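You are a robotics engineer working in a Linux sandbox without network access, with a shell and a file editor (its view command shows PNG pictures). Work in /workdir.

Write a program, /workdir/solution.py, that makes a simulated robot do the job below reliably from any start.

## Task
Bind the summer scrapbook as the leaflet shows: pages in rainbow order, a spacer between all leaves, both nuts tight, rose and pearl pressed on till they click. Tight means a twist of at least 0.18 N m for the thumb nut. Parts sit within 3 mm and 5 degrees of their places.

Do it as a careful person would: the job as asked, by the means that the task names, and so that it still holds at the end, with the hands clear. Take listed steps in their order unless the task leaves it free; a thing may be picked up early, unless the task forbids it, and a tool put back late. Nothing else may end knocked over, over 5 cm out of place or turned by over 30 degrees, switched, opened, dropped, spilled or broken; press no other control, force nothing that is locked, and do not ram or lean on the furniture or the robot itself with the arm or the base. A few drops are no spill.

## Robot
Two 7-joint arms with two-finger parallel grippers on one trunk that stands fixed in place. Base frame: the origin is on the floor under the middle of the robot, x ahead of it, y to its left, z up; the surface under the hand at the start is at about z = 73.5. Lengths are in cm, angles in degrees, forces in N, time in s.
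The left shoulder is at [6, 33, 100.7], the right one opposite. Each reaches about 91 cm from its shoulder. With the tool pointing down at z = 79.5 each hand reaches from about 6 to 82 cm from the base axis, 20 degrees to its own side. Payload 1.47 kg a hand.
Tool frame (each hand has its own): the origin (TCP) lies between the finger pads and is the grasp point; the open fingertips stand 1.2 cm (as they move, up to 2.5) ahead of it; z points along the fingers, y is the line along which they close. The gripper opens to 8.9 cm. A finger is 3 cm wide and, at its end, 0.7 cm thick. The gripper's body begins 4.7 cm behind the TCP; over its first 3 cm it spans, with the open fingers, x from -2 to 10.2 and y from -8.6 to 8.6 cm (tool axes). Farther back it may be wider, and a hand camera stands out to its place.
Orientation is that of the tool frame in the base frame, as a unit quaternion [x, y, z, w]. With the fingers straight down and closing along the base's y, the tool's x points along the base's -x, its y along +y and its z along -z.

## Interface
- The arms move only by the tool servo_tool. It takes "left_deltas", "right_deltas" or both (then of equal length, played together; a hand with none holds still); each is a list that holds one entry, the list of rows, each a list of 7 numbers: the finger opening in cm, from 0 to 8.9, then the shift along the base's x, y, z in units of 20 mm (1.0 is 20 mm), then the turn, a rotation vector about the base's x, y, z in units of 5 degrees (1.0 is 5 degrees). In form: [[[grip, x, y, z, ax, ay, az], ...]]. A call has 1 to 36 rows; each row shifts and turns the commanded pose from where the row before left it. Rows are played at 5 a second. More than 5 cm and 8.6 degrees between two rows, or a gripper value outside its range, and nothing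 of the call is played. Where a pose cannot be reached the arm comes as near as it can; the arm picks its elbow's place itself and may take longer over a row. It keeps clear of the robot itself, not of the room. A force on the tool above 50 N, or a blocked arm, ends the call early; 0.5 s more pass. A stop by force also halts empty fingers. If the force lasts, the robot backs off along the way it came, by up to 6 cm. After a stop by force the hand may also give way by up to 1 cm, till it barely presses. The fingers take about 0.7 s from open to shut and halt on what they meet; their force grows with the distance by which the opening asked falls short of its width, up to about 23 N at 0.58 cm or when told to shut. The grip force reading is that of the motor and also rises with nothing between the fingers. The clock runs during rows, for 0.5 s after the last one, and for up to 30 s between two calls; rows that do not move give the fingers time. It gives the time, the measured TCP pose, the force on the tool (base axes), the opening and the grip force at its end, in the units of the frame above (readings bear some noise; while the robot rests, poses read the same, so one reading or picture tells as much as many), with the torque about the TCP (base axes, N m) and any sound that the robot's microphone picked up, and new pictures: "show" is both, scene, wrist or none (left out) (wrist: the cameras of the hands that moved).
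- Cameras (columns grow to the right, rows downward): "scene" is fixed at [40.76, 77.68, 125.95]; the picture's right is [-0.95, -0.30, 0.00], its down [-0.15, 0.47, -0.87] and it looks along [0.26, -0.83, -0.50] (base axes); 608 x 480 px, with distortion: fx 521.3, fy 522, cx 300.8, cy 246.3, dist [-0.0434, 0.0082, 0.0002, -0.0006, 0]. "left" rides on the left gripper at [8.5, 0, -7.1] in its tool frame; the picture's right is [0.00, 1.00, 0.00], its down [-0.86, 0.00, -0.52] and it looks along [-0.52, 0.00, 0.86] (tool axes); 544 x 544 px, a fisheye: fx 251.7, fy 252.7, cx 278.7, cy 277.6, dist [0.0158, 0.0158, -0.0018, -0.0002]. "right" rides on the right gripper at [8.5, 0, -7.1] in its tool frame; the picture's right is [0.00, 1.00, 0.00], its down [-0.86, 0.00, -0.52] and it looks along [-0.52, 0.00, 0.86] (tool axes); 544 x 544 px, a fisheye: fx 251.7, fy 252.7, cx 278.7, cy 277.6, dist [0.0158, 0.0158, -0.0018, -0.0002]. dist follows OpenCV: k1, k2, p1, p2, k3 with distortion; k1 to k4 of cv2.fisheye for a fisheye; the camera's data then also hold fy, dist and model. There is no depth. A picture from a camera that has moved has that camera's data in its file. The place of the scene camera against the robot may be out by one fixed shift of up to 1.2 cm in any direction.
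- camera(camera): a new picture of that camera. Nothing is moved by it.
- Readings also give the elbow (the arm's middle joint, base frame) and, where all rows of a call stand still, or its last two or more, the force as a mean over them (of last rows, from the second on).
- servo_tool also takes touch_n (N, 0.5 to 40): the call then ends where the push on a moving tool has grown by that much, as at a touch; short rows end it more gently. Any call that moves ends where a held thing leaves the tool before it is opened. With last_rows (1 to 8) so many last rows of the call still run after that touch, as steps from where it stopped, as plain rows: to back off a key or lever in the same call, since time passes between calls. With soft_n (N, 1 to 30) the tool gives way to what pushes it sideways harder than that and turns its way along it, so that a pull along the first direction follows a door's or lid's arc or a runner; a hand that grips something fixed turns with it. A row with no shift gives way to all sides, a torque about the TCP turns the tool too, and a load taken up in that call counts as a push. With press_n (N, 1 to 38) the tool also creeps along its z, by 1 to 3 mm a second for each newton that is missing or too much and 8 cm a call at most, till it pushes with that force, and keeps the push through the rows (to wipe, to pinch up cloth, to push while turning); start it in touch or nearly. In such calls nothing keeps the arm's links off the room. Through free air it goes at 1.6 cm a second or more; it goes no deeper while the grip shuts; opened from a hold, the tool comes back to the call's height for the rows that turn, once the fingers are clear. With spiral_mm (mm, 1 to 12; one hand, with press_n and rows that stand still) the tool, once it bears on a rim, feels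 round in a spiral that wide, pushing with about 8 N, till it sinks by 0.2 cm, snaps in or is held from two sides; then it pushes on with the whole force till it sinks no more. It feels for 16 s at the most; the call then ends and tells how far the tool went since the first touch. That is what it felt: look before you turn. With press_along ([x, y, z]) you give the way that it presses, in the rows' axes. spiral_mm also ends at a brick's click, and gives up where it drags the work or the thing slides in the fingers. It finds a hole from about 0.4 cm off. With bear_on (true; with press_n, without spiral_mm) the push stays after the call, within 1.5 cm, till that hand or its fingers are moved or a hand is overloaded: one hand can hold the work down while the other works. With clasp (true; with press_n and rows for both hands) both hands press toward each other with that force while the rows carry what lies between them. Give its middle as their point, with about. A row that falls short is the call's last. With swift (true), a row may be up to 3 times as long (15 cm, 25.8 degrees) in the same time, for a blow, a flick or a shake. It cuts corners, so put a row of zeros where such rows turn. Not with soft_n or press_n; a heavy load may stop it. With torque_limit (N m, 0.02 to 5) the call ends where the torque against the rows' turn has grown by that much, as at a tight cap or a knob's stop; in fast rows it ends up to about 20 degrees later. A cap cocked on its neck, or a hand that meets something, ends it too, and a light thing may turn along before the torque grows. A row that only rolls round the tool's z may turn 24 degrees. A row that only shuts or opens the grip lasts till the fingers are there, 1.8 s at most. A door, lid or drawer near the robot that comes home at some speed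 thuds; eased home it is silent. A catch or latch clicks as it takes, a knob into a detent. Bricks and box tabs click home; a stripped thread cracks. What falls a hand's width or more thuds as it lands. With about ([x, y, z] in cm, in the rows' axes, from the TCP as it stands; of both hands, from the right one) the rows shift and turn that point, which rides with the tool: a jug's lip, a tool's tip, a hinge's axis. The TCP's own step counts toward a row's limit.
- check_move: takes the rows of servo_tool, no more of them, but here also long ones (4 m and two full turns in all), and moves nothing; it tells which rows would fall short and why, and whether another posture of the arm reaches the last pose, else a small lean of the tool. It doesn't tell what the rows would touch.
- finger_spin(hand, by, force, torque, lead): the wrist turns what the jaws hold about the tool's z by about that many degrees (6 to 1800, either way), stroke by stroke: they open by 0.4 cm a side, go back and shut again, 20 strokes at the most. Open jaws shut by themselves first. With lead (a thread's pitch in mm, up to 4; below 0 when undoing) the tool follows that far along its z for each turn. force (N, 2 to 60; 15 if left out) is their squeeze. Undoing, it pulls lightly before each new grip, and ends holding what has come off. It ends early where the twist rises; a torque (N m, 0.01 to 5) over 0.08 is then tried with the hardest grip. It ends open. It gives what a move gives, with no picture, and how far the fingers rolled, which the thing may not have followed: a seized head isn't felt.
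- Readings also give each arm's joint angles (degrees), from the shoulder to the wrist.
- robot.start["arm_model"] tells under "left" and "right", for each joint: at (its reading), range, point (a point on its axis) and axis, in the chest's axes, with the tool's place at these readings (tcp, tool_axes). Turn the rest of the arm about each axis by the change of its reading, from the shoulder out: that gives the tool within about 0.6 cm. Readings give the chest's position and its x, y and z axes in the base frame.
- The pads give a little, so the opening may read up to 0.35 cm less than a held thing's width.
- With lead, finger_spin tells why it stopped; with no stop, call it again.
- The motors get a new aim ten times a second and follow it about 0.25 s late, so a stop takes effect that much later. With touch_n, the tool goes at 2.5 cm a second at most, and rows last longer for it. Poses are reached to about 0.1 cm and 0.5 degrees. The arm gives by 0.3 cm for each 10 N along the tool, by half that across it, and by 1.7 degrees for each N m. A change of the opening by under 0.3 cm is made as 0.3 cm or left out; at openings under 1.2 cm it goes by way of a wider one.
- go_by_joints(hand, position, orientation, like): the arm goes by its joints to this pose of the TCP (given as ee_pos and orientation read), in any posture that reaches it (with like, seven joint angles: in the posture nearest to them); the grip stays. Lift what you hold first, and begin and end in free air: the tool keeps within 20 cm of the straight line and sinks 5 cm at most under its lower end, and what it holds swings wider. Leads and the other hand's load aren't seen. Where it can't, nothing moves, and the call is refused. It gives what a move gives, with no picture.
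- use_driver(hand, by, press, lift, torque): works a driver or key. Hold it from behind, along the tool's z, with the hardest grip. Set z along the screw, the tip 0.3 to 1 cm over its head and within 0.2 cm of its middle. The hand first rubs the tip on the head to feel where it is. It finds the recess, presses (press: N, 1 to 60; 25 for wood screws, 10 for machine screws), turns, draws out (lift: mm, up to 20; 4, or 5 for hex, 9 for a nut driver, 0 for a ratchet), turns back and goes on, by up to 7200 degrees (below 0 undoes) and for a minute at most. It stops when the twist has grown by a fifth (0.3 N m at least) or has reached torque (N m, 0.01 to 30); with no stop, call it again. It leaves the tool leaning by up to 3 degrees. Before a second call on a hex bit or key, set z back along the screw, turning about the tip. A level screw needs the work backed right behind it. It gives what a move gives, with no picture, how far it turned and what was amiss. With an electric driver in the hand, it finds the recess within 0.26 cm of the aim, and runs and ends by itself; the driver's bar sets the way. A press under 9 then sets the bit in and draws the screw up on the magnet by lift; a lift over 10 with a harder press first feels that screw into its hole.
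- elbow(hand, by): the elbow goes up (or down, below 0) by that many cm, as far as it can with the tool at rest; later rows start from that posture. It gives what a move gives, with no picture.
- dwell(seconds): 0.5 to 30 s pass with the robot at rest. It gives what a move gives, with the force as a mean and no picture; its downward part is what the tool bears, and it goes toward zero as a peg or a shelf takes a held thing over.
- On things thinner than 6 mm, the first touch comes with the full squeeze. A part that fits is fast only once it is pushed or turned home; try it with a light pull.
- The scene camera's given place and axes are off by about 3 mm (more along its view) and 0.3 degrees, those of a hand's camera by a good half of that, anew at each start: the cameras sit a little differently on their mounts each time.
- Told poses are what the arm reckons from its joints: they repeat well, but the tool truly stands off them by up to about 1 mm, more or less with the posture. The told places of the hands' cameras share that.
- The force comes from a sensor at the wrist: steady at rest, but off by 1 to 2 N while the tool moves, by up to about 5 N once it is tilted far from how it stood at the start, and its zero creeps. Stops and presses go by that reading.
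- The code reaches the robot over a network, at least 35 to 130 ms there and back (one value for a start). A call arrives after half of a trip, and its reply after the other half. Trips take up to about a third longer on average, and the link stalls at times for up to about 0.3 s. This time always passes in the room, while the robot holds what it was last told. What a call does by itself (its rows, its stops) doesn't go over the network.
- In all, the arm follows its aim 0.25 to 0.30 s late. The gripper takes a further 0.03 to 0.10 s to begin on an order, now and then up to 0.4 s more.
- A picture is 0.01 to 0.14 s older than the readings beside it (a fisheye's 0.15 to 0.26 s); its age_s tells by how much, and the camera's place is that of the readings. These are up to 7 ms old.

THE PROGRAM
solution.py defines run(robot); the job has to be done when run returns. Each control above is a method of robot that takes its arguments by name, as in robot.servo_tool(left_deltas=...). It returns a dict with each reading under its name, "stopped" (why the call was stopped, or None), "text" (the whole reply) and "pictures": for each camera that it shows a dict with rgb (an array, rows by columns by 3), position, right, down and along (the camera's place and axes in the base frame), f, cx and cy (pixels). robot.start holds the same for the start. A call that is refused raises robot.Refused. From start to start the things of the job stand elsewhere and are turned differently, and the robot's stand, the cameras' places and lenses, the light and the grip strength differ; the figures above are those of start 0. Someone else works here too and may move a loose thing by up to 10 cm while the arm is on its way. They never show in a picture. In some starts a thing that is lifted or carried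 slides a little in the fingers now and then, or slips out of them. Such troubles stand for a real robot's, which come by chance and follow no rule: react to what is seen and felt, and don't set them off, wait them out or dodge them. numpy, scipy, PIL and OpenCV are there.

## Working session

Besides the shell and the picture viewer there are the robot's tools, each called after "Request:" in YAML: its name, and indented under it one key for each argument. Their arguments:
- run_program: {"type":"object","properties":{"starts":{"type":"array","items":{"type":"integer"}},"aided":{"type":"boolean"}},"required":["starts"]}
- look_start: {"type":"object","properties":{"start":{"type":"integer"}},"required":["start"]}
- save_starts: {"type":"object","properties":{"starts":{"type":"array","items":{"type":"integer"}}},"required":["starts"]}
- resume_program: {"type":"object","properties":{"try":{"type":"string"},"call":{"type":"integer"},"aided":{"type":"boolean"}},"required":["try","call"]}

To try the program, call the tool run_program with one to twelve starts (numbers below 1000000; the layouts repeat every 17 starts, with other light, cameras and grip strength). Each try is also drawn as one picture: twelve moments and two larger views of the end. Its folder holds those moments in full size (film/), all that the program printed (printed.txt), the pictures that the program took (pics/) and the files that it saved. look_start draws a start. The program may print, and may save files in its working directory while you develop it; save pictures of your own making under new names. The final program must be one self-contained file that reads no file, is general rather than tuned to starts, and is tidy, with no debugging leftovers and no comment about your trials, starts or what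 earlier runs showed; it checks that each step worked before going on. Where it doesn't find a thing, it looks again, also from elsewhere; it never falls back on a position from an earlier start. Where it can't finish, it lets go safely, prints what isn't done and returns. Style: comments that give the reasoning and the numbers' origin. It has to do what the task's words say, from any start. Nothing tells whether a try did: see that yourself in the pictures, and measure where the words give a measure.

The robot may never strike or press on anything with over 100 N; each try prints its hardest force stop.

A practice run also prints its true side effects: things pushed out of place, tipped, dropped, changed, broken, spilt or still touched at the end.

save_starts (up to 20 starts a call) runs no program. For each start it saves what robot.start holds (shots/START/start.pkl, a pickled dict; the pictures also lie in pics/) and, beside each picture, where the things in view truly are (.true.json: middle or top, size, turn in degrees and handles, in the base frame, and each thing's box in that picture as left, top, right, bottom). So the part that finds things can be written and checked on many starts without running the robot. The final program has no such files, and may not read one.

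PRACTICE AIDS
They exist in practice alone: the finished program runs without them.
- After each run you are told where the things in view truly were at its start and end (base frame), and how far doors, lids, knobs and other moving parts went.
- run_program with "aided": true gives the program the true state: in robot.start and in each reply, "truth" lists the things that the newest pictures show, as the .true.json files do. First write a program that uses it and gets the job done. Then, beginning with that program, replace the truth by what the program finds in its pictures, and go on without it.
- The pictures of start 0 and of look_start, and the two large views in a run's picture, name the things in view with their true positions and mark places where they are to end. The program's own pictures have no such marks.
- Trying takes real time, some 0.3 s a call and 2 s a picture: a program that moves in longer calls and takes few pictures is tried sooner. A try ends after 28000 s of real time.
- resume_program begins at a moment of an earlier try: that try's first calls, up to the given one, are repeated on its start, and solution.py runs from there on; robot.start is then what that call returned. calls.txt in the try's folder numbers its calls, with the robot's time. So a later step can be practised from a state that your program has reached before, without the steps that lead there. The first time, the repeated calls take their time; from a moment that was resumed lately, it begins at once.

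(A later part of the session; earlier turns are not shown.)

```bash
cd /workdir/dev; cat src/05_head* src/10_geometry* src/15_gripper*
```

```text
"""Binds the summer scrapbook.

Onto the back cover's two posts go a spacer and a page in turn, red to violet, then a last spacer,
the front cover, the binding bar and the two thumb nuts. The nuts are turned tight, and the rose
and the pearl are pressed onto the cover's pegs until they click.

Everything is found with the hand cameras, by fitting the parts' known outlines to the pictures.
Each part is looked at once more in its seat before the next is fetched. One that was moved or has
slipped out of the fingers is searched for, stood upright if need be, and taken again.
"""

import collections
import contextlib
import copy
import functools
import itertools

import cv2
import numpy as np
from scipy.spatial.transform import Rotation

# ---------------------------------------------------------------------------
# Geometry. Poses are 4 x 4 matrices; lengths are in cm, angles in degrees.
# ---------------------------------------------------------------------------

UP = np.array([0.0, 0.0, 1.0])


def norm(v):
    return float(np.linalg.norm(v))


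def unit(v):
    v = np.asarray(v, float)
    return v / (np.linalg.norm(v, axis=-1, keepdims=True) + 1e-12)


def turn(vector):
    """The rotation matrix of a rotation vector."""
    return Rotation.from_rotvec(np.asarray(vector, float), degrees=True).as_matrix()


def turn_vector(matrix):
    return Rotation.from_matrix(matrix).as_rotvec(degrees=True)


def turn_between(a, b):
    """The shortest rotation vector that takes direction a to direction b."""
    axis = np.cross(a, b)
    return unit(axis) * np.degrees(np.arctan2(norm(axis), np.dot(a, b)))


def pose(position=(0, 0, 0), axes=np.eye(3)):
    result = np.eye(4)
    result[:3, :3], result[:3, 3] = axes, position
    return result


def inverse(frame):
    return pose(-frame[:3, :3].T @ frame[:3, 3], frame[:3, :3].T)


def apply(frame, points):
    return np.asarray(points, float) @ frame[:3, :3].T + frame[:3, 3]


def shifted(frame, shift):
    return pose(frame[:3, 3] + shift, frame[:3, :3])


def at_height(frame, z):
    return shifted(frame, UP * (z - frame[2, 3]))


def nudged(frame, step):
    """The frame shifted by step[:3] and turned about its own origin by step[3:6]."""
    return pose(frame[:3, 3] + step[:3], turn(step[3:6]) @ frame[:3, :3])


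def spun(frame, angle):
    """The frame turned about its own z."""
    return frame @ pose(axes=turn(angle * UP))


def difference(a, b):
    """The step that nudges frame a to frame b."""
    return np.append(b[:3, 3] - a[:3, 3], turn_vector(b[:3, :3] @ a[:3, :3].T))


def tilt_of(frame):
    return float(np.degrees(np.arccos(np.clip(frame[2, 2], -1, 1))))


def levelled(frame):
    return pose(frame[:3, 3], turn(turn_between(frame[:3, 2], UP)) @ frame[:3, :3])


def yaw_of(frame):
    return float(np.degrees(np.arctan2(frame[1, 0], frame[0, 0])))


def apart(a, b):
    """The distance between two frames as seen from above."""
    return norm(a[:2, 3] - b[:2, 3])


def circle(count):
    angle = np.arange(count) * 2 * np.pi / count
    return np.stack([np.cos(angle), np.sin(angle), 0 * angle], 1)


def box_points(xs, ys, zs, step):
    """A grid of points that fills a box, its corners included."""
    spans = [np.linspace(a, b, int(np.ceil(abs(b - a) / step)) + 1) for a, b in (xs, ys, zs)]
    return np.stack(np.meshgrid(*spans), -1).reshape(-1, 3)


def within(points, box):
    """Which points lie inside a box, given by its x, y and z ranges."""
    low, high = np.transpose(box)
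    return ((points > low) & (points < high)).all(-1)


# ---------------------------------------------------------------------------
# The gripper. Its heading is the compass direction of the tool's x, the camera's side.
# ---------------------------------------------------------------------------

WIDEST = 8.9
FINGER_HALF_WIDTH = 1.5
# Boxes (x, y, z ranges in the tool's frame) round the gripper's body, the camera on its stalk and the wrist.
WRIST_BOXES = [((-2, 2.1), (-8.6, 8.6), (-14, -4.7)), ((2, 10.5), (-3, 3), (-14, -4.7)),
               ((-5, 5), (-5, 5), (-30, -12))]
WRIST_CORNERS = np.vstack([box_points(*box, 20) for box in WRIST_BOXES])
STEEPEST = 55  # the tool's largest tilt; beyond it the wrist comes down on the table


def finger_reach(gap):
    """How far the fingertips stand ahead of the TCP: they swing on 5.5 cm links."""
    return np.sqrt(5.5 ** 2 - ((gap - 1.75) / 2) ** 2) - 3.0


def gripper_boxes(gap):
    """Boxes round the palm and round each finger's tip, shank and links."""
    tip, half = finger_reach(gap), gap / 2
    boxes = [((-2, 2.1), (-9, 9), (-5.2, -4.6))]
    for side in (-1, 1):
        boxes += [((-1.6, 1.6), sorted((side * (half - 0.1), side * (half + 1.0))), (tip - 2, tip + 0.1)),
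                  ((-1.6, 1.6), sorted((side * (half - 0.1), side * (half + 1.7))), (tip - 4, tip - 1.4)),
                  ((-1.9, 1.9), sorted((side * (half - 0.1), side * (half + 4.5))), (-5, tip - 3.8))]
    return boxes


def facing(heading, lean=0.0):
    """Tool axes with the fingers down, their tips leaning toward the heading."""
    return turn(UP * heading) @ turn([0, -lean, 0]) @ np.diag([1.0, -1.0, -1.0])


def attitude(tool):
    """The tool's lean (a level rotation vector, x and y) and its heading."""
    lean = turn_between(-UP, tool[:3, 2])
    return np.array([lean[0], lean[1], yaw_of(turn(-lean) @ tool[:3, :3])])
```

```bash
cd /workdir/dev; cat src/20_parts*
```

```text
# ---------------------------------------------------------------------------
# The kit. Sizes were measured on the parts with the hand cameras.
# ---------------------------------------------------------------------------

POST_SPAN = 6.0      # between the two posts, and between the holes of every flat part
HOLE_RADIUS = 0.32
POST_RADIUS = 0.26
POST_HEIGHT = 7.05   # over the back cover's face
THREAD_LENGTH = 1.2  # the thinner end of a post; the shaft under it makes a ledge
TABLE_Z = 73.5       # as given; heights are measured from here on
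MAT_Z = TABLE_Z + 0.9
MAT_EDGE = 13.0      # from the book's middle line to the mat's far edge

# Colours as (ln R/G, ln B/G) against the grey mat, which cancels light and colour cast; then how
# much each varies in strength (with gloss and shade) and in hue.
PAINTS = {
    "red": (0.78, -0.05, 0.25, 0.085), "orange": (0.43, -0.51, 0.20, 0.075),
    "yellow": (0.12, -0.57, 0.20, 0.075), "green": (-0.35, -0.48, 0.20, 0.075),
    "blue": (-0.24, 0.30, 0.14, 0.06), "violet": (0.20, 0.31, 0.14, 0.06),
    "teal": (-0.23, -0.05, 0.095, 0.05), "tan": (0.25, -0.31, 0.075, 0.06),
    "brass": (0.21, -0.77, 0.22, 0.10), "rose": (0.52, 0.115, 0.15, 0.08),
    "pearl": (0.07, -0.155, 0.055, 0.04), "white": (0.05, -0.06, 0.055, 0.04),
}


def likeness(tint, paint):
    """How well tints (two colour ratios and the brightness against the mat) suit a paint, 0 to 1."""
    *target, strength, hue = PAINTS[paint]
    # Shade washes a colour out, to half its strength at half the mat's brightness.
    along, miss = unit(target), tint[..., :2] / np.clip(1.07 + 0.7 * tint[..., 2:], 0.5, 1) - target
    like = np.exp(-0.5 * ((miss @ along / strength) ** 2 + (miss @ [-along[1], along[0]] / hue) ** 2))
    if paint in ("white", "pearl"):
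        like = like * np.clip((tint[..., 2] - 0.1) / 0.25, 0, 1)
    return like


def rectangle_edges(xs, ys, z, spare):
    """Points and outward normals along a rectangle, leaving out `spare` at the corners."""
    points, normals = [], []
    for end, sign in ((0, -1), (1, 1)):
        along_y = box_points((xs[end],) * 2, (ys[0] + spare, ys[1] - spare), (z, z), 0.25)
        along_x = box_points((xs[0] + spare, xs[1] - spare), (ys[end],) * 2, (z, z), 0.25)
        points += [along_y, along_x]
        normals += [np.tile([sign, 0.0, 0.0], (len(along_y), 1)), np.tile([0.0, sign, 0.0], (len(along_x), 1))]
    return np.vstack(points), np.vstack(normals)


class Flat:
    """A strip or a leaf. Its origin lies on its upper face midway between the holes, x runs
    through the holes and y points to the spine. A leaf bears a raised block (photo or title)."""

    spreads = (1, 1, 1, 3, 3, 5)

    def __init__(self, name, paint, width, ys, thickness, block=None, corner=0.25):
        self.name, self.paint, self.thickness, self.block = name, paint, thickness, block
        self.xs, self.ys = (-width / 2, width / 2), ys
        self.zs = (-thickness, block[2] if block else 0.0)
        self.middle = np.array([0.0, np.mean(ys), 0.0])
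        self.radius = norm([width / 2, (ys[1] - ys[0]) / 2])
        self.cloud = box_points(self.xs, ys, self.zs, 20)
        self.yaws = np.arange(0, 360 if block else 180, 5)
        rim = circle(20)
        self.rims = [(*rectangle_edges(self.xs, ys, 0, corner), thickness, paint)]
        self.halo = self.rims[0][0] + 0.6 * self.rims[0][1]
        self.rims += [(rim * HOLE_RADIUS + [x, 0, 0], -rim, 0.0, paint) for x in (-POST_SPAN / 2, POST_SPAN / 2)]
        if block:
            self.rims.append((*rectangle_edges(*block, 0.25), block[2], "white"))
        face = box_points((0.3 - width / 2, width / 2 - 0.3), (ys[0] + 0.3, ys[1] - 0.3), (0, 0), 0.5)
        bare = np.hypot(abs(face[:, 0]) - POST_SPAN / 2, face[:, 1]) > 0.6
        if block:
            bare &= ((abs(face[:, 0] - np.mean(block[0])) > np.ptp(block[0]) / 2 + 0.5)
                     | (abs(face[:, 1] - np.mean(block[1])) > np.ptp(block[1]) / 2 + 0.5))
        self.face = face[bare]
        # Where it can be held: (lowest place of the fingertips, heading of the tool, width).
        # The rounded fingertips ride over so low a wall unless they reach down to its foot.
        if block:
            # A leaf is wider than the jaws open, so it is held by its block.
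            spot = (np.mean(block[0]), np.mean(block[1]), 0)
            self.holds = [(spot, heading, np.ptp(block[heading % 180 == 0])) for heading in (0, 90, 180, 270)]
        else:
            self.holds = [((0, 0, -0.62), heading, np.ptp(ys)) for heading in (0, 180)]

    def on_posts(self):
        """The same part without its holes, which the posts hide."""
        part = copy.copy(self)
        part.rims = self.rims[:1] + self.rims[3:]
        return part

    def postures(self, frame):
        """The poses that a rough one may stand for: a leaf turned round, or a strip rolled."""
        centre = pose(self.middle)
        others = ([0, 0, 90], [0, 0, 180], [0, 0, 270]) if self.block else ([45, 0, 0], [90, 0, 0], [135, 0, 0])
        return [frame] + [frame @ centre @ pose(axes=turn(other)) @ inverse(centre) for other in others]

    def outlines(self, eye):
        """The edges as seen from `eye`: points, tangents, outward normals, visible wall, paint."""
        elevation = unit(eye - self.middle)[2]
        if abs(elevation) < 0.55:
            # So nearly edge on, neither holes nor block show. The two ends are judged on their own.
            outline = silhouette(box_points(self.xs, self.ys, (-self.thickness, 0), 20), eye, 0.2)
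            x = outline[0][:, 0] / (self.xs[1] - 0.5)
            for part in (abs(x) <= 1, x < -1, x > 1):
                yield *(some[part] for some in outline), np.zeros(part.sum()), self.paint
            return
        for points, normals, wall, paint in self.rims[:3 if elevation < 0 else 4]:
            facing = np.sum((eye - points) * normals, 1) > 0
            yield points - self.thickness * UP * (elevation < 0), np.cross(UP, normals), normals, wall * facing, paint


def silhouette(points, eye, step):
    """The outline of a convex cloud as seen from `eye`: points, tangents and outward normals."""
    ahead = unit(points.mean(0) - eye)
    across = unit(np.cross(ahead, [0.83, 0.55, 0.09]))
    rays = points - eye
    flat = np.stack([rays @ across, rays @ np.cross(ahead, across)], 1) / (rays @ ahead)[:, None]
    order = cv2.convexHull((flat * 1000).astype(np.float32), returnPoints=False)[:, 0]
    order = np.append(order, order[0])
    lengths = np.linalg.norm(np.diff(flat[order], axis=0), axis=1) * norm(points.mean(0) - eye)
    run = np.append(0, np.cumsum(lengths))
    stops = np.arange(0, run[-1], step)

    def along(s):
        return np.stack([np.interp(s % run[-1], run, points[order, i]) for i in range(3)], 1)

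    outline = along(stops)
    tangents = unit(along(stops + step / 2) - along(stops - step / 2))
    normals = unit(np.cross(tangents, outline - eye))
    normals *= np.sign(np.sum(normals * (outline - points.mean(0)), 1))[:, None]
    return outline, tangents, normals


class Round:
    """A nut or an ornament; its origin is the middle of its foot. It is given by rings (radius,
    height): those of its body, of a band that stands out from the side, and of the edges on its
    two ends, where a bore's radius is below 0. Seen from above, all under `crown` is lost in shade."""

    block = None
    yaws = (0,)
    spreads = (1, 1, 0.5, 0.1, 0.1, 0.01)

    def __init__(self, name, paint, body, band=(), foot=(), top=(), crown=0.0):
        self.name, self.paint, self.foot, self.top, self.crown = name, paint, foot, top, crown
        self.radius = max(r for r, _ in body)
        self.xs = self.ys = (-self.radius, self.radius)
        self.zs = (0.0, body[-1][1])
        self.middle = UP * self.zs[1] / 2
        self.solids = [np.vstack([circle(48) * r + UP * z for r, z in rings]) for rings in (body, band) if rings]
        self.cloud = np.vstack(self.solids)
        self.face = np.vstack([circle(12) * self.radius * k for k in (0.4, 0.7)]) + UP * 0.75 * self.zs[1]
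        self.halo = circle(24) * (self.radius + 0.6) + self.middle
        self.holds = [((0, 0, 0.25), heading, 2 * self.radius) for heading in range(0, 360, 15)]

    def on_posts(self):
        return self

    def postures(self, frame):
        """Upright, leaning, on its side and upside down, which its colour alone does not tell apart."""
        tips = [[0, 0, 0], *(30 * circle(6)), *(90 * circle(10)), *(150 * circle(4)), [180, 0, 0]]
        return [pose(apply(frame, self.middle), turn(tip)) @ pose(-self.middle) for tip in tips]

    def outlines(self, eye):
        rim, elevation = circle(40), unit(eye - self.middle)[2]
        end = () if abs(elevation) < 0.35 else self.top if elevation > 0 else self.foot
        for radius, z in end:
            yield rim * radius + UP * z, np.cross(UP, rim), rim, np.zeros(len(rim)), self.paint
        for solid in self.solids[:0 if end else 1 if abs(elevation) > 0.25 else 2]:
            points, tangents, normals = silhouette(solid[solid[:, 2] >= self.crown * (elevation > 0.6)], eye, 0.12)
            yield points, tangents, normals, np.zeros(len(points)), self.paint


class Posts:
    """What shows of the two posts over a stack that is `covered` high, in the back cover's frame."""

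    def __init__(self, covered):
        self.covered, self.xs = covered, (-POST_SPAN / 2, POST_SPAN / 2)
        self.middle = UP * (covered + POST_HEIGHT) / 2
        rings = ((POST_RADIUS, covered - 1), (POST_RADIUS, POST_HEIGHT - 0.08), (POST_RADIUS - 0.07, POST_HEIGHT))
        self.cloud = np.vstack([circle(32) * r + UP * z for r, z in rings])

    def outlines(self, eye):
        for x in self.xs:
            points, tangents, normals = silhouette(self.cloud + [x, 0, 0], eye, 0.05)
            shows = points[:, 2] > self.covered + 0.2
            yield points[shows], tangents[shows], normals[shows], np.zeros(shows.sum()), "brass"


PHOTO = ((-2.6, 2.6), (-10.4, -3.4), 0.6)
BACK = Flat("back cover", "teal", 10.4, (-12.2, 1.2), 0.3, PHOTO).on_posts()
FRONT = Flat("front cover", "teal", 10.4, (-12.2, 1.2), 0.3, ((0.4, 4.0), (-10.3, -4.0), 0.6))
PAGES = [Flat(paint + " page", paint, 9.8, (-11.5, 0.9), 0.2, PHOTO)
         for paint in ("red", "orange", "yellow", "green", "blue", "violet")]
SPACER = Flat("spacer", "tan", 9.2, (-0.8, 0.8), 0.6, corner=0.15)
BAR = Flat("binding bar", "brass", 9.2, (-0.8, 0.8), 0.4, corner=0.5)
NUT = Round("thumb nut", "brass", ((1.26, 0.3), (1.26, 1.4)), band=((0.66, 0), (0.66, 0.3)),
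            foot=((1.26, 0.3), (-0.29, 0), (0.66, 0)), top=((1.26, 1.4), (-0.29, 1.4)))
ROSE = Round("rose", "rose", ((1.16, 0), (1.16, 0.7), (1.26, 1.15), (0.7, 1.55)), band=((1.16, 0), (1.16, 0.75)),
             foot=((1.16, 0), (-0.27, 0)))
PEARL = Round("pearl", "pearl", ((1.17, 0), (1.17, 0.9), (1.0, 1.25), (0.6, 1.48), (0.05, 1.58)),
              foot=((1.16, 0), (-0.27, 0)), crown=0.7)
PEG = Round("peg", "brass", ((0.2, 0), (0.2, 1.0)), top=((0.2, 1.0),))


class Seat:
    """Where a part belongs, in the back cover's frame, and how it may be turned there. The part
    meets the ends of its posts or its peg `entry` over that place and is safely on them at `safe`.
    The landmark, at its own place, is what shows best where they stand."""

    def __init__(self, shape, place, turns, entry, safe, landmark, landmark_place):
        self.shape, self.place, self.turns, self.entry, self.safe = shape, pose(place), turns, entry, safe
        self.landmark, self.landmark_place = landmark, pose(landmark_place)


def leaflet_order():
    """The seats in the order of the leaflet's pictures, from the back cover up."""
    height, any_turn = 0.0, range(0, 360, 15)
    for shape in [part for leaf in PAGES + [FRONT] for part in (SPACER, leaf)] + [BAR]:
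        entry = POST_HEIGHT - height
        # Safe is past the ledge; the fingertips reach under the thin bar, though, and stop it sooner.
        safe = 0.4 if shape is BAR else max(entry - THREAD_LENGTH - 0.4, 0.2)
        yield Seat(shape, (0, 0, height + shape.thickness), (0,) if shape.block else (0, 180),
                   entry, safe, Posts(height), (0, 0, 0))
        height += shape.thickness
    # A nut takes the thread with 0.35 cm of the post inside it. The first hides an end of the bar,
    # so it serves as the second's landmark itself.
    far, near = ((x, 0, POST_HEIGHT - 0.35) for x in (POST_SPAN / 2, -POST_SPAN / 2))
    yield Seat(NUT, far, any_turn, 0.45, 0.05, BAR.on_posts(), (0, 0, height))
    yield Seat(NUT, near, any_turn, 0.45, 0.05, NUT, far)
    # The rose goes on the front cover's peg next to the spine, the pearl on the outer one.
    for shape, y in ((ROSE, -5.07), (PEARL, -9.42)):
        place = (-2.8, y, height - BAR.thickness)
        yield Seat(shape, place, any_turn, PEG.zs[1] + 0.3, 0.6, PEG, place)
```

```bash
cd /workdir/dev; cat src/40_arm* src/50_bench*
```

```text
# ---------------------------------------------------------------------------
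# Moving one arm.
# ---------------------------------------------------------------------------

GIVE = 0.015  # of the arm across the tool, in cm for each newton, as given
FELL_SHORT = "it fell short"


class Setback(Exception):
    """A step went wrong in a way that another attempt may put right."""


class Missing(Exception):
    """A part is nowhere on the bench, so the book cannot be finished."""


def path(start, end, step):
    """Poses from start to end, at most `step` cm and 8 degrees apart. The heading never passes
    through 180 degrees, where the wrist's last joint has its stop."""
    first, change = attitude(start), attitude(end) - attitude(start)
    shift = end[:3, 3] - start[:3, 3]
    count = int(np.ceil(max(norm(shift) / step, (norm(change[:2]) + abs(change[2])) / 8, 1) - 1e-6))
    poses = []
    for share in np.arange(1, count + 1) / count:
        x, y, heading = first + share * change
        poses.append(pose(start[:3, 3] + share * shift, turn([x, y, 0]) @ facing(heading)))
    return poses


class Arm:
    """Rows add to the pose last commanded, so the arm keeps that pose as its `aim`."""

    def __init__(self, robot, side):
        self.robot, self.side, self.reply = robot, side, robot.start
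        self.sign = 1 if side == "left" else -1
        self.shoulder = np.add(robot.start["chest position"], robot.start["arm_model"][side]["point"][0])
        self.home = pose([40, 52 * self.sign, TABLE_Z + 26], facing(0))
        self.aim, self.opening = self.tool, min(self.gap, WIDEST)
        self.mount, self.grey, self.parked, self.clicks = np.eye(4), None, False, 0

    @property
    def tool(self):
        return pose(self.reading("ee_pos"), Rotation.from_quat(self.reading("orientation")).as_matrix())

    @property
    def gap(self):
        return self.reading("finger_gap")

    @property
    def force(self):
        return np.array(self.reading("wrist_force"))

    def reading(self, name):
        return self.reply[f"{self.side}_{name}"]

    def bearing(self, point):
        return float(np.degrees(np.arctan2(point[1] - self.shoulder[1], point[0] - self.shoulder[0])))

    def spare_reach(self, tool):
        """How much farther the arm could stretch. From the arm's model: the wrist lies 24.7 cm
        behind the TCP and 7.6 cm beside the tool's axis, at most 64.9 cm from the shoulder."""
        stretch = tool[:3, 3] - 24.7 * tool[:3, 2] - self.shoulder
        along = stretch @ tool[:3, 2]
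        return 64.9 - np.hypot(along, norm(stretch - along * tool[:3, 2]) - 7.6)

    def wrist_turn(self, tool):
        """How far the wrist's last joint is from the middle of its range."""
        return abs(yaw_of(tool) - self.bearing(tool[:3, 3]))

    def command(self, control, **arguments):
        try:
            self.reply = getattr(self.robot, control)(**arguments)
        except self.robot.Refused as refusal:
            raise Setback(f"the {self.side} arm refused a move: {refusal}") from refusal
        self.clicks += any(sound in str(self.reply.get("heard")) for sound in ("snap", "click"))

    def park(self):
        """Out of the other arm's way, and in the posture that has every joint near mid-range."""
        self.command("go_by_joints", hand=self.side, position=self.home[:3, 3].tolist(), like=[0, 0, 0, 120, 0, 60, 0],
                     orientation=Rotation.from_matrix(self.home[:3, :3]).as_quat().tolist())
        self.aim, self.parked = self.tool, True

    def follow(self, poses, **options):
        """Plays one row for each pose. Gives the reason if the tool did not get to the last."""
        self.parked = False
        for first in range(0, len(poses), 36):
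            rows, aim = [], self.aim
            for target in poses[first:first + 36]:
                # The robot rounds each row to 0.01 cm and degrees; left to it, that would add up.
                step = np.round(difference(aim, target), 2)
                rows.append([float(self.opening), *(step / [2, 2, 2, 5, 5, 5]).tolist()])
                aim = nudged(aim, step)
            self.command("servo_tool", **{self.side + "_deltas": [rows]}, **options)
            short = norm(difference(aim, self.tool) / [1, 1, 1, 8, 8, 8]) > 0.5
            self.aim = self.tool if self.reply["stopped"] or short or "press_n" in options else aim
            if self.reply["stopped"] or short:
                return self.reply["stopped"] or FELL_SHORT
        return None

    def way(self, targets, step):
        return [p for start, end in zip([self.aim, *targets], targets) for p in path(start, end, step)]

    def move(self, *targets, step=3.0):
        """Through free air. The two still rows let the arm settle before a picture is taken."""
        stopped = self.follow(self.way(targets, step) + [targets[-1]] * 2)
        if stopped == FELL_SHORT and norm(difference(self.tool, targets[-1])[:3]) < 2:
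            # An aim that was read off while something pushed the hand aside is wrong by that much.
            stopped = self.follow(self.way(targets[-1:], step) + [targets[-1]] * 2)
        if stopped:
            raise Setback(f"the {self.side} hand did not arrive: {stopped}")
        # Part of the miss is chance and part is a lasting offset, which this takes out by degrees.
        self.aim = nudged(self.aim, 0.5 * difference(self.aim, self.tool))

    def feel(self, target, step=0.1):
        """Toward the target until the tool touches something; 3 N lies just over the sensor's noise."""
        stopped = self.follow(self.way([target], step), touch_n=3)
        if stopped and "left the tool" in stopped:
            raise Setback(f"the part slipped out of the {self.side} hand")
        return bool(stopped)

    def grip(self, opening):
        self.opening = float(np.clip(opening, 0, WIDEST))
        self.follow([self.aim] * 2)

    def look(self):
        picture = self.robot.camera(camera=self.side)["pictures"][self.side]
        view = View(picture, self.tool, self.gap, self.mount, self.grey)
        self.grey = view.grey[:2]
        return view


# ---------------------------------------------------------------------------
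# The bench: where things lie, and how to get a hand over them.
# ---------------------------------------------------------------------------

# Fingertips travel at this height: 2.5 cm over the posts, the tallest thing on the mat.
TRAVEL_Z = MAT_Z + BACK.thickness + POST_HEIGHT + 2.5
CAMERA_PLACE = (8.5, 0, -7.1)  # in the tool's frame, as given


def raised(tool):
    """The same pose at travelling height."""
    return at_height(tool, TRAVEL_Z + 2.5)


def above(tool):
    """The same pose, no lower than at travelling height."""
    return max(tool, raised(tool), key=lambda frame: frame[2, 3])


def first_found(sightings, shape):
    for sighting in sightings:
        if sighting:
            return sighting
    raise Missing(f"no loose {shape.name} is to be seen")


class Bench:
    """Both arms, and what they know of the parts and of the book."""

    def __init__(self, robot):
        self.arms = [Arm(robot, "left"), Arm(robot, "right")]
        self.overview, self.leads = [], {}  # pictures of the whole mat; the loose parts in them, by kind
        self.traces = collections.defaultdict(list)  # where parts of each kind have gone astray
        self.hold, self.failed = None, []  # the present hold; the tool's poses in picks that failed
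        self.doubted = np.zeros(3)  # where a part last failed to show from close by
        self.book, self.filled = None, []  # the back cover's frame; the seats that have their parts

    @property
    def height(self):
        """Of the stack on the back cover."""
        return sum(seat.shape.thickness for seat in self.filled if isinstance(seat.shape, Flat))

    @property
    def clicks(self):
        return sum(arm.clicks for arm in self.arms)

    @contextlib.contextmanager
    def trying(self, tool):
        """Notes a pose of the tool that leads to a setback, so that the next attempt takes another."""
        self.failed.append(tool)
        yield
        self.failed.pop()

    def go_over(self, arm, tool, step=4.5):
        """Up, then across. Only one arm at a time is over the mat."""
        for other in self.arms:
            if other is not arm:
                self.send_home(other)
        lifts = [raised(arm.aim)] if arm.aim[2, 3] < raised(arm.aim)[2, 3] - 0.3 else []
        try:
            arm.move(*lifts, tool, step=step)
        except Setback as setback:
            if FELL_SHORT not in str(setback):
                raise
            # A joint may have wound up against its stop, which parking undoes.
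            self.send_home(arm)
            arm.move(tool, step=step)

    def send_home(self, arm):
        if not arm.parked:
            arm.follow(arm.way([above(arm.aim), arm.home], 4.5))
            arm.park()

    def nearest_arm(self, point):
        return min(self.arms, key=lambda arm: norm(arm.shoulder - point))

    def arm_for(self, point):
        """The arm that is over the mat already, or else the nearer one."""
        return next((arm for arm in self.arms if not arm.parked), self.nearest_arm(point))

    def survey(self, shift=(0, 0)):
        """Pictures from 30 cm up, in a row along the mat, which has the book near its middle."""
        middle = 0.0 if self.book is None else apply(self.book, BACK.middle)[1]
        self.overview, self.leads = [], {}
        for y in middle + shift[1] + np.array([13, 38, -13, -38]):
            station = np.array([62 + shift[0], y, TABLE_Z + 24])
            arm = self.nearest_arm(station)
            arm.opening = WIDEST
            self.go_over(arm, self.within_reach(arm, pose(station, facing(0))))
            self.overview.append(arm.look())

    @staticmethod
    def within_reach(arm, tool):
        while arm.spare_reach(tool) < 1:
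            tool = shifted(tool, 0.5 * unit((arm.shoulder - tool[:3, 3]) * [1, 1, 0]))
        return tool

    def in_book(self, shape, frame):
        """Whether a part at this pose would be one of those that are bound already."""
        if shape not in (SPACER, NUT):
            return False
        x, y, z = apply(inverse(self.book) @ frame, shape.middle)
        if shape is NUT:
            return any(seat.shape is NUT and norm(seat.place[:2, 3] - [x, y]) < 1.5 for seat in self.filled)
        return np.hypot(x, y) < 1.5 and z < self.height + 0.15

    def spot(self, shape, view, centre, half, levels=(1.0,)):
        """The loose parts of a kind in a view, tried at these heights over the mat."""
        found = []
        for level in levels:
            for guess in likely_poses(shape, view, centre, half, MAT_Z + level, 2 if shape.block else 6):
                sighting = recognise(shape, guess, view)
                if sighting and not self.in_book(shape, sighting.frame):
                    found.append(sighting)
        return found

    def all_leads(self, shape):
        """Such parts as the overview shows; when they run out it looks anew, also from elsewhere."""
        for shift in (None, (0, 0), (-8, -12), (4, 12)):
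            if shift:
                self.survey(shift)
            if shape not in self.leads:
                self.leads[shape] = self.read_overview(shape, (1.0, 0.0, 2.5, 4.0, 5.5) if shift else (1.0,))
            while self.leads[shape]:
                yield self.leads[shape].pop(0)

    def read_overview(self, shape, levels):
        found = [s for view in self.overview
                 for s in self.spot(shape, view, view.camera[:3, 3] - [3, 0, 0], 23, levels)]
        leads = []
        # Look-alikes, such as the rails under the pages, reach less than half of a real part's merit.
        for sighting in sorted(found, key=lambda s: -s.merit):
            if all(apart(sighting.frame, s.frame) > 1.5 and sighting.merit > 0.55 * s.merit for s in leads):
                leads.append(sighting)
        # Parts that are alike are taken from left to right, which spares changes of arm.
        return sorted(leads, key=lambda s: -s.middle[1]) if shape in (SPACER, NUT) else leads

    def look_down(self, arm, point, lean=0):
        """A picture from straight over a point, as nearly as the arm's reach allows."""
        axes = facing(np.clip(arm.bearing(point), -30, 30), lean)
        arm.opening = WIDEST
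        self.go_over(arm, self.within_reach(arm, raised(pose(point - axes @ CAMERA_PLACE, axes))))
        return arm.look()

    def inspect(self, arm, lead):
        """A close look at a part that lies flat. If somebody has moved it, it lies within 10 cm."""
        for _ in range(3):
            view = self.look_down(arm, lead.middle)
            sighting = recognise(lead.shape, lead.frame, view)
            if sighting and not self.in_book(lead.shape, sighting.frame):
                return sighting
            nearby = self.spot(lead.shape, view, lead.middle, 12, (1.0, 0.0))
            if not nearby:
                break
            lead = min(nearby, key=lambda s: norm(s.middle - lead.middle))
        return None

    def look_round(self, arm, point):
        """Pictures from over a point and from four sides. The camera looks back toward the
        fingers, so from the near side it has to lean."""
        return [self.look_down(arm, point + np.array([x, y, 0]), lean)
                for x, y, lean in ((2, 0, 0), (10, 0, 0), (2, 10, 0), (-9, 0, 25), (2, -10, 0))]

    def search_near(self, arm, shape, point):
        """A loose part within 13 cm of a point, however it has come to rest, or None."""
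        views = self.look_round(arm, point)
        cells = box_points(point[0] + [-13, 13], point[1] + [-13, 13], (TABLE_Z + 0.5, TRAVEL_Z), 0.6)
        level = [s.frame for s in self.spot(shape, views[0], point, 13)]
        # Of several spacers the one nearest to the book comes first, for it may be in the way there.
        first = apply(self.book, BACK.middle) if shape is SPACER else point
        found = []
        for rough in sorted([*level, *rough_poses(shape, views, cells)], key=lambda frame: apart(frame, pose(first))):
            sighting = None if self.in_book(shape, rough) else identify(shape, rough, views)
            if sighting and not self.in_book(shape, sighting.frame):
                found.append(sighting)
                if sighting.support > 0.85:
                    break
        best = max(found, key=lambda s: s.support + s.merit, default=None)
        if best and apart(pose(best.middle), pose(point)) > 4:
            return identify(shape, best.frame, self.look_round(arm, best.middle))
        return best

    def searches(self, shape, arm_for_lead):
        """Ever wider searches for a loose part; each gives a sighting or None."""
        traces = self.traces[shape]
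        while traces:
            yield self.search_near(self.nearest_arm(traces[-1]), shape, traces[-1])
            traces.pop()
        for lead in self.all_leads(shape):
            arm = arm_for_lead(lead)
            # One picture does not tell whether a round part stands upright, nor how high.
            if isinstance(shape, Flat) and tilt_of(lead.frame) < 10:
                yield self.inspect(arm, lead)
            yield self.search_near(arm, shape, lead.middle)
        for y, x in itertools.product((0, 22, 44, -22, -44), (50, 72)):
            point = np.array([x, apply(self.book, BACK.middle)[1] + y, MAT_Z])
            yield self.search_near(self.nearest_arm(point), shape, point)

    def calibrate(self, arm, pages):
        """Finds how the camera really sits, by viewing the nearest pages with the hand turned and leaned."""
        anchor = min(pages, key=lambda s: norm(s.middle - arm.shoulder * [1, 0.6, 1])).middle
        views = []
        for heading, lean in ((-100, 0), (0, 0), (0, 30), (100, 25), (100, 0)):
            self.go_over(arm, shifted(raised(pose(anchor, facing(heading, lean))), 2 * UP))
            views.append(arm.look())
        arm.mount = camera_mount([s for s in pages if norm(s.middle - anchor) < 18], views)

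    def get_ready(self):
        for arm in self.arms:
            arm.park()
        self.survey()
        pages = [lead for page in PAGES for lead in self.read_overview(page, (1.0,))[:1]]
        pages = pages or [first_found(self.all_leads(PAGES[0]), PAGES[0])]
        for arm in self.arms[::-1]:
            self.calibrate(arm, pages)
        backs = (self.inspect(self.nearest_arm(lead.middle), lead) for lead in self.all_leads(BACK))
        self.book = levelled(first_found(backs, BACK).frame)
```

```bash
cd /workdir/dev; cat src/60_hold* src/65_pick*
```

```text
# ---------------------------------------------------------------------------
# Choosing a hold: which arm takes a part, and how.
# ---------------------------------------------------------------------------

PLAY = 1.1     # the jaws open this much wider than a part; the strips lie only 2 cm apart
SQUEEZE = 0.8  # and are asked to shut this far past its width, which gives their full force
CRAMPED = 30   # the cost of one of the hand's boxes, which are drawn generously, touching the book


def awkwardness(bench, arm, tool, gap):
    """What a pose of the tool costs, counted like degrees of lean; infinite where it cannot be had."""
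    tilt = 180 - tilt_of(tool)
    # Loose parts stand up to 2 cm over the mat.
    if tilt > STEEPEST or apply(tool, WRIST_CORNERS)[:, 2].min() < MAT_Z + 2:
        return np.inf
    spare = min(arm.spare_reach(tool), arm.spare_reach(raised(tool)))
    if spare < 0.35 or arm.wrist_turn(tool) > 150 or abs(yaw_of(tool)) > 168:
        return np.inf
    # Near full stretch the arm grows clumsy.
    cost = 4 * max(0.0, 1.2 - spare) + arm.wrist_turn(tool) / 60 + max(0.0, tilt - 35) / 2
    in_book = inverse(bench.book) @ tool
    book = apply(inverse(in_book), book_points(bench.height))
    cost += CRAMPED * sum(within(book, box).any() for box in gripper_boxes(gap)[1:] + WRIST_BOXES)
    # The leaflet stands 2 cm or more behind the mat, within 35 cm of the spine, and leans back by 30 degrees.
    x, y, z = apply(in_book, WRIST_CORNERS).T
    return cost + 8 * np.max(x - MAT_EDGE - 2 - 0.5 * z, where=abs(y) < 35, initial=0)


@functools.lru_cache
def book_points(height):
    """Points on the uppermost leaf and along the posts."""
    return np.vstack([box_points(BACK.xs, BACK.ys, (height - 0.6,) * 2, 1.0)]
                     + [box_points((x, x), (0, 0), (0, POST_HEIGHT), 0.7) for x in (-3.3, -2.7, 2.7, 3.3)])


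def higher_ground(sighting, points):
    """At how many of the points the ground is higher than the part's own, 0 to 1: the mat beside
    a part on the table, anything else beside a part on the mat."""
    if sighting.bottom > MAT_Z + 0.3 or sighting.shape.block:
        return 0.0
    share = bare_share(points, sighting.views)
    return share if sighting.bottom < MAT_Z - 0.45 else 1 - share


def clutter(sighting, tool, width):
    """The cost of what is under the fingers; the very corner of a page's rail is enough to stop them."""
    tip = finger_reach(width)
    soles = np.vstack([box_points((-1.7, 1.7), (side * (width / 2 + 0.3), side * (width / 2 + 1.5)), (tip, tip), 0.3)
                       for side in (-1, 1)])
    share = higher_ground(sighting, apply(tool, soles))
    return CRAMPED * (min(1, share / 0.03) + share)


class Hold:
    """A way to hold a part: `held` is the part's pose in the tool's frame. `way` is one of the
    part's holds, or one given in the frame `base` that rides with the part. The tool may lean,
    and slide along the pads. `goal` is where this hold can put the part."""

    def __init__(self, arm, shape, way, lean, slide=0.0, base=np.eye(4)):
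        spot, heading, self.width = way
        self.arm, self.shape, self.spot = arm, shape, apply(base, spot)
        self.goal, self.rest, self.measured, self.cramped = None, None, False, False
        axes, sine = facing(heading, lean), np.sin(np.radians(lean))
        tips = spot + slide * unit(axes[:, 0] * [1, 1, 0]) + UP * FINGER_HALF_WIDTH * abs(sine)
        self.held = inverse(base @ pose(tips - finger_reach(self.width) * axes[:, 2], axes))
        heights = apply(inverse(base), shape.cloud)[:, 2] - spot[2]
        # In the part's frame, the shift that takes the fingertips clear of it.
        self.back_off = (heights.max() + 0.8) * base[:3, 2]
        # The fingers may stop this far short, and still reach under the middle of a round part.
        self.slack = max(0.4, heights.mean() - 0.2) if isinstance(shape, Round) else 0.4
        # A leaning pad grips best near its lower corner. Held along its length, a leaf's block
        # best resists a push at the holes.
        self.cost = abs(lean) + 5 * abs(slide) - 12 * slide * sine + (8 if shape.block and heading % 180 else 0)

    @property
    def firm(self):
        """Whether the part keeps the jaws apart; the pads give by 0.35 cm at most."""
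        return abs(self.arm.gap - self.width) < 0.45

    @property
    def rise(self):
        """How far the part is over its goal."""
        return (self.arm.tool @ self.held)[2, 3] - self.goal[2, 3]

    def tool_for(self, frame):
        return frame @ inverse(self.held)

    def tool_over(self, rise):
        return self.tool_for(shifted(self.goal, rise * UP))


def cheapest(bench, sighting, holds, goals):
    """The hold that best takes the part to one of the goals, given as (cost, pose); or None."""
    best, least = None, np.inf
    for hold in sorted(holds, key=lambda h: h.cost):
        if hold.cost >= least:
            break
        tool, gap = hold.tool_for(sighting.frame), hold.width + PLAY
        at_source = awkwardness(bench, hold.arm, tool, gap)
        if hold.cost + at_source >= least:
            continue
        failures = sum(norm(difference(tool, t) / [2, 2, 2, 30, 30, 30]) < 1 for t in bench.failed)
        at_source += clutter(sighting, tool, hold.width) + 2 * CRAMPED * failures
        so_far, hold.cramped = hold.cost + at_source, at_source >= CRAMPED
        for cost, goal in goals:
            if so_far + cost < least:
                cost += so_far + awkwardness(bench, hold.arm, hold.tool_for(goal), gap)
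                if cost < least:
                    best, least, hold.cost, hold.goal = hold, cost, cost, goal
    return best


def direct_hold(bench, sighting, seat):
    """A hold for the whole way to the seat. The tool leans only where the arm is too short otherwise."""
    shape = sighting.shape
    slides = (0, -0.7, 0.7) if isinstance(shape, Flat) else (0,)
    choices = itertools.product(bench.arms, shape.holds, range(-27, 28, 3), slides)
    holds = [Hold(arm, shape, *choice) for arm, *choice in choices]
    return cheapest(bench, sighting, holds, [(0, spun(bench.book @ seat.place, angle)) for angle in seat.turns])


def tumbled_holds(bench, sighting):
    """Holds on a part as it happens to lie. A leaf has only its block; on the others the jaws
    close level, up to 1 cm under the axis, and best square to it and near its middle."""
    shape, ways, base = sighting.shape, sighting.shape.holds, np.eye(4)
    axis, clearance, step = (2, 0.2, 15) if isinstance(shape, Round) else (0, 0.0, 180)
    offsets = (0,) if isinstance(shape, Round) else (0, -1.5, 1.5, -3, 3)
    if not shape.block:
        x, y, _ = sighting.frame[:3, axis]
        base = inverse(sighting.frame) @ pose(sighting.middle, turn(UP * np.degrees(np.arctan2(y, x))))
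        cloud = apply(inverse(base), shape.cloud)
        spot = np.array([0, cloud[:, 1].mean(), max(cloud[:, 2].min() + clearance, -1.0)])
        ways = [(spot + offset * base[axis, :3], heading, np.ptp(cloud @ facing(heading)[:, 1]))
                for heading, offset in itertools.product(range(0, 360, step), offsets)]
    for arm, way, lean, slide in itertools.product(bench.arms, ways, range(-42, 43, 6), (0, -0.9, 0.9)):
        # A leaning pad reaches the part only with its lower half.
        if abs(lean) <= 27 + 17 * slide * np.sign(lean):
            hold = Hold(arm, shape, way, lean, slide, base)
            hold.cost += 0 if shape.block else 50 * abs(hold.held[1, axis]) + 3 * abs(way[0][0])
            yield hold


def free_spot(bench, sighting):
    """A bare place on the mat with room for the hand: clear of the book, and on the near side."""
    tops = [TopView(view, sighting.middle, 25, MAT_Z, cell=0.25) for view in sighting.views]
    mat, shown = (sum(masks) for masks in zip(*[(is_mat(top.tints) & top.shown, top.shown) for top in tops]))
    bare = cv2.medianBlur((mat > 0.5 * shown).astype(np.uint8), 3)
    room = cv2.distanceTransform(np.pad(bare, 1), cv2.DIST_L2, 3)[1:-1, 1:-1] * 0.25
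    points = tops[0].points
    to_book, to_part = (np.linalg.norm(points - p, axis=-1) for p in (apply(bench.book, BACK.middle), sighting.middle))
    score = (np.minimum(room, sighting.shape.radius + 2) + 0.3 * np.minimum(to_book, 17 + sighting.shape.radius)
             - 0.02 * to_part - 0.05 * abs(points[..., 0] - 60) - 10 * (room < 1))
    return points.reshape(-1, 3)[score.argmax()]


def righting_hold(bench, sighting):
    """A hold that brings a part to a free spot, and as near to upright as the hand can turn it.
    From 40 degrees it falls the rest of the way; one that lay upside down needs a second go."""
    shape, frame, spot = sighting.shape, sighting.frame, free_spot(bench, sighting)
    righting, goals = turn_between(frame[:3, 2], UP), []
    for share, yaw in itertools.product(np.linspace(1, 0, int(norm(righting) / 4) + 1), range(-180, 180, 45)):
        axes = turn(yaw * UP) @ turn(share * righting) @ frame[:3, :3]
        goal = pose(spot, axes) @ pose(-shape.middle)
        goal = shifted(goal, UP * (MAT_Z - apply(goal, shape.cloud)[:, 2].min()))
        goals.append((0.3 * tilt_of(goal) + 5 * max(0.0, tilt_of(goal) - 40) + abs(yaw) / 90, goal))
    return cheapest(bench, sighting, tumbled_holds(bench, sighting), goals)


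# ---------------------------------------------------------------------------
# Picking up and putting down.
# ---------------------------------------------------------------------------

def at_rest(sighting):
    """The part's pose, rid of what is likelier an error of the fit; None if it has to be laid anew."""
    shape, frame = sighting.shape, sighting.frame
    if isinstance(shape, Flat):
        return levelled(frame) if tilt_of(frame) < 3 else frame
    # With bare mat all round, a round part has nothing to lean on.
    bare = bare_share(circle(24) * (shape.radius + 0.4) + sighting.middle, sighting.views) > 0.95
    if tilt_of(frame) > (35 if bare else 8) or abs(sighting.middle[2] - shape.middle[2] - MAT_Z) > 0.3:
        return None
    return Sighting(shape, at_height(pose(sighting.middle), MAT_Z), sighting.views, (1, 1) + (0.001,) * 4, 0.3).frame


def push_clear(bench, sighting):
    """Pushes a part that leaves the fingers no room 3 cm out into the open, with the shut fingertips."""
    shape, middle, pushes = sighting.shape, sighting.middle, []
    base, cloud = inverse(sighting.frame) @ pose(middle), apply(sighting.frame, shape.cloud) - middle
    headings = yaw_of(sighting.frame) + np.arange(0, 360, 30 if isinstance(shape, Round) else 90)
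    ways = np.array([facing(heading)[:, 0] for heading in headings])
    for heading, way in zip(headings, ways):
        behind = way * ((cloud @ way).min() - 1.2) + UP * (cloud[:, 2].min() + 0.1)
        holds = [Hold(arm, shape, (behind, heading + side, 0.0), lean, slide, base) for arm, lean, (side, slide)
                 in itertools.product(bench.arms, range(-30, 31, 15), ((-90, 0), (90, 0), (0, -0.8), (180, 0.8)))]
        track = np.vstack([apply(sighting.frame, shape.halo) + k * way for k in range(1, 6)])
        track = track[((track - middle) @ ways.T > (cloud @ ways.T).max(0)).any(1)]
        to_book = norm(middle + 3.5 * way - apply(bench.book, BACK.middle))
        cost = 300 * higher_ground(sighting, track) + 3 * max(0.0, 14 - to_book)
        pushes.append(cheapest(bench, sighting, holds, [(cost, shifted(sighting.frame, 3.5 * way))]))
    hold = min(filter(None, pushes), key=lambda h: h.cost, default=None)
    if hold is None:
        raise Setback(f"the {shape.name} lies out of reach")
    arm, tool, shift = hold.arm, hold.tool_for(sighting.frame), (hold.goal - sighting.frame)[:3, 3]
    arm.opening, bench.failed = 0, [tool]  # should this push not help, the next goes another way
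    bench.traces[shape].append(middle + shift)
    bench.go_over(arm, raised(tool))
    if arm.feel(shifted(tool, 1.5 * UP), step=0.5) or arm.feel(tool):
        arm.move(shifted(arm.aim, 0.1 * UP))
    arm.follow(arm.way([shifted(arm.aim, shift)], 0.3), touch_n=5)
    arm.move(raised(arm.aim))


def fetch(bench, seat):
    """Finds a loose part for this seat and takes it. Gives False if the part lay so that it had
    to be laid anew first: tipped over, cramped, or out of reach of the hand that can seat it."""
    def arm_for_lead(lead):
        hold = direct_hold(bench, lead, seat)
        return hold.arm if hold else bench.nearest_arm(lead.middle)

    sighting = first_found(bench.searches(seat.shape, arm_for_lead), seat.shape)
    frame, hold = at_rest(sighting), None
    if sum(apart(tool, pose(sighting.middle)) < 4 for tool in bench.failed) > 2:
        push_clear(bench, sighting)
        return False
    if frame is not None:
        sighting.frame = frame
        hold = direct_hold(bench, sighting, seat)
    if hold is None or hold.cramped:
        other = righting_hold(bench, sighting)
        if other and not (hold and other.cramped):
            other.rest = other.goal
            pick_up(bench, sighting, other)
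            let_go(bench)
            return False
    if hold is None:
        push_clear(bench, sighting)
        return False
    ordinary = tilt_of(frame) < 3 and sighting.bottom < MAT_Z + 2
    hold.rest = frame if ordinary else shifted(levelled(frame), free_spot(bench, sighting) - sighting.middle)
    pick_up(bench, sighting, hold)
    return True


def last_look(bench, sighting, arm):
    """The part's pose as seen from just over it, for somebody may have moved it meanwhile."""
    shape, view = sighting.shape, arm.look()
    checks = (Sighting(shape, sighting.frame, [view], (1, 1, 0.1, 1, 1, 3), reach) for reach in (0.25, 0.6))
    if any(check.support > 0.55 and norm(check.middle - sighting.middle) < 0.8 for check in checks):
        if isinstance(shape, Flat):
            return at_rest(Sighting(shape, sighting.frame, [*sighting.views, view], shape.spreads, 0.4))
    elif norm(bench.doubted - sighting.middle) > 0.5:
        # If it is then found at the same place again, it only shows badly from here.
        bench.doubted = sighting.middle
        raise Setback(f"the {shape.name} has moved")
    return sighting.frame


def pick_up(bench, sighting, hold):
    """Takes the part and lifts it to travelling height."""
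    shape, arm, tool = hold.shape, hold.arm, hold.tool_for(sighting.frame)
    back_off = sighting.frame[:3, :3] @ hold.back_off
    leads = bench.leads.setdefault(shape, [])
    leads.insert(0, sighting)
    arm.opening = min(hold.width + PLAY, WIDEST)
    with bench.trying(tool):
        bench.go_over(arm, above(shifted(tool, back_off)))
        if arm.feel(shifted(tool, back_off), step=0.5):
            raise Setback(f"something is in the way over the {shape.name}")
    source = last_look(bench, sighting, arm)
    tool = hold.tool_for(source)
    with bench.trying(tool):
        arm.follow(arm.way([shifted(tool, back_off), tool], 0.15), touch_n=3)
        if (arm.tool - tool)[:3, 3] @ unit(back_off) > hold.slack:
            raise Setback(f"the fingers do not get down beside the {shape.name}")
        bench.hold = hold
        arm.grip(hold.width - SQUEEZE)
        if not hold.firm:
            raise Setback(f"the fingers missed the {shape.name}")
    leads.remove(sighting)
    hold.held = inverse(arm.tool) @ source
    hold.held[1, 3] -= apply(hold.held, hold.spot)[1]  # the jaws have centred it
    # A part that leans is levelled only once it is clear of everything.
    top = raised(hold.tool_for(levelled(source)) if tilt_of(source) < 20 else arm.aim)
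    arm.move(shifted(arm.aim, 0.5 * UP), shifted(arm.aim, 2 * UP), top)


def remeasure(hold, view):
    """Follows a part that has slid between the pads. They keep it square to their closing line."""
    if not hold.firm:
        raise Setback(f"the {hold.shape.name} slipped out of the fingers")
    if hold.shape in (ROSE, PEARL):
        return  # half hidden, their soft outlines tell less than the pick did
    # Mostly it has not moved; a wider search has to fit clearly better to be believed.
    refine = 0.25 if isinstance(hold.shape, Flat) and not hold.measured else 0.002
    best = None
    for spread, swing, reach in ((refine, 0.2, 0.25), (0.3, 1, 0.3), (0.6, 5, 0.6), (1.2, 15, 1.2)):
        spreads = (spread, min(spread, 0.2), spread, min(spread, 0.3), swing, min(spread, 0.3))
        sighting = Sighting(hold.shape, hold.held, [view.from_tool()], spreads, reach)
        if best is None or sighting.support > best.support + 0.1:
            best = sighting
    if best.support < 0.5:
        raise Setback(f"the {hold.shape.name} does not show in the fingers")
    hold.held, hold.measured = best.frame, True


def release(bench):
    """Opens only a little, for the parts on the cover stand close together."""
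    hold, bench.hold = bench.hold, None
    bench.traces[hold.shape].append(apply(hold.arm.tool @ hold.held, hold.shape.middle))
    hold.arm.grip(hold.width + 0.6)
    hold.arm.move(shifted(hold.arm.aim, UP), above(shifted(hold.arm.aim, UP)))


def let_go(bench):
    """Takes what the hand still carries to its resting place, lowers it until it touches, and lets go."""
    hold = bench.hold
    if hold is None:
        return
    if hold.firm and hold.rest is not None:
        arm, tool = hold.arm, hold.tool_for(hold.rest)
        # Should the hand not get there, the part is put down where it is.
        with contextlib.suppress(Setback):
            bench.go_over(arm, pose(above(arm.aim)[:3, 3], tool[:3, :3]))
            arm.move(raised(tool))
        with contextlib.suppress(Setback):
            if hold.firm and not arm.feel(at_height(arm.aim, tool[2, 3] + 2), step=0.4):
                arm.feel(at_height(arm.aim, tool[2, 3] - 2))
    release(bench)


@contextlib.contextmanager
def attempt(bench):
    """A stretch of work that a setback ends early, and with an empty hand."""
    try:
        yield
    except Setback as setback:
        print(setback)
        with contextlib.suppress(Setback):
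            let_go(bench)
```

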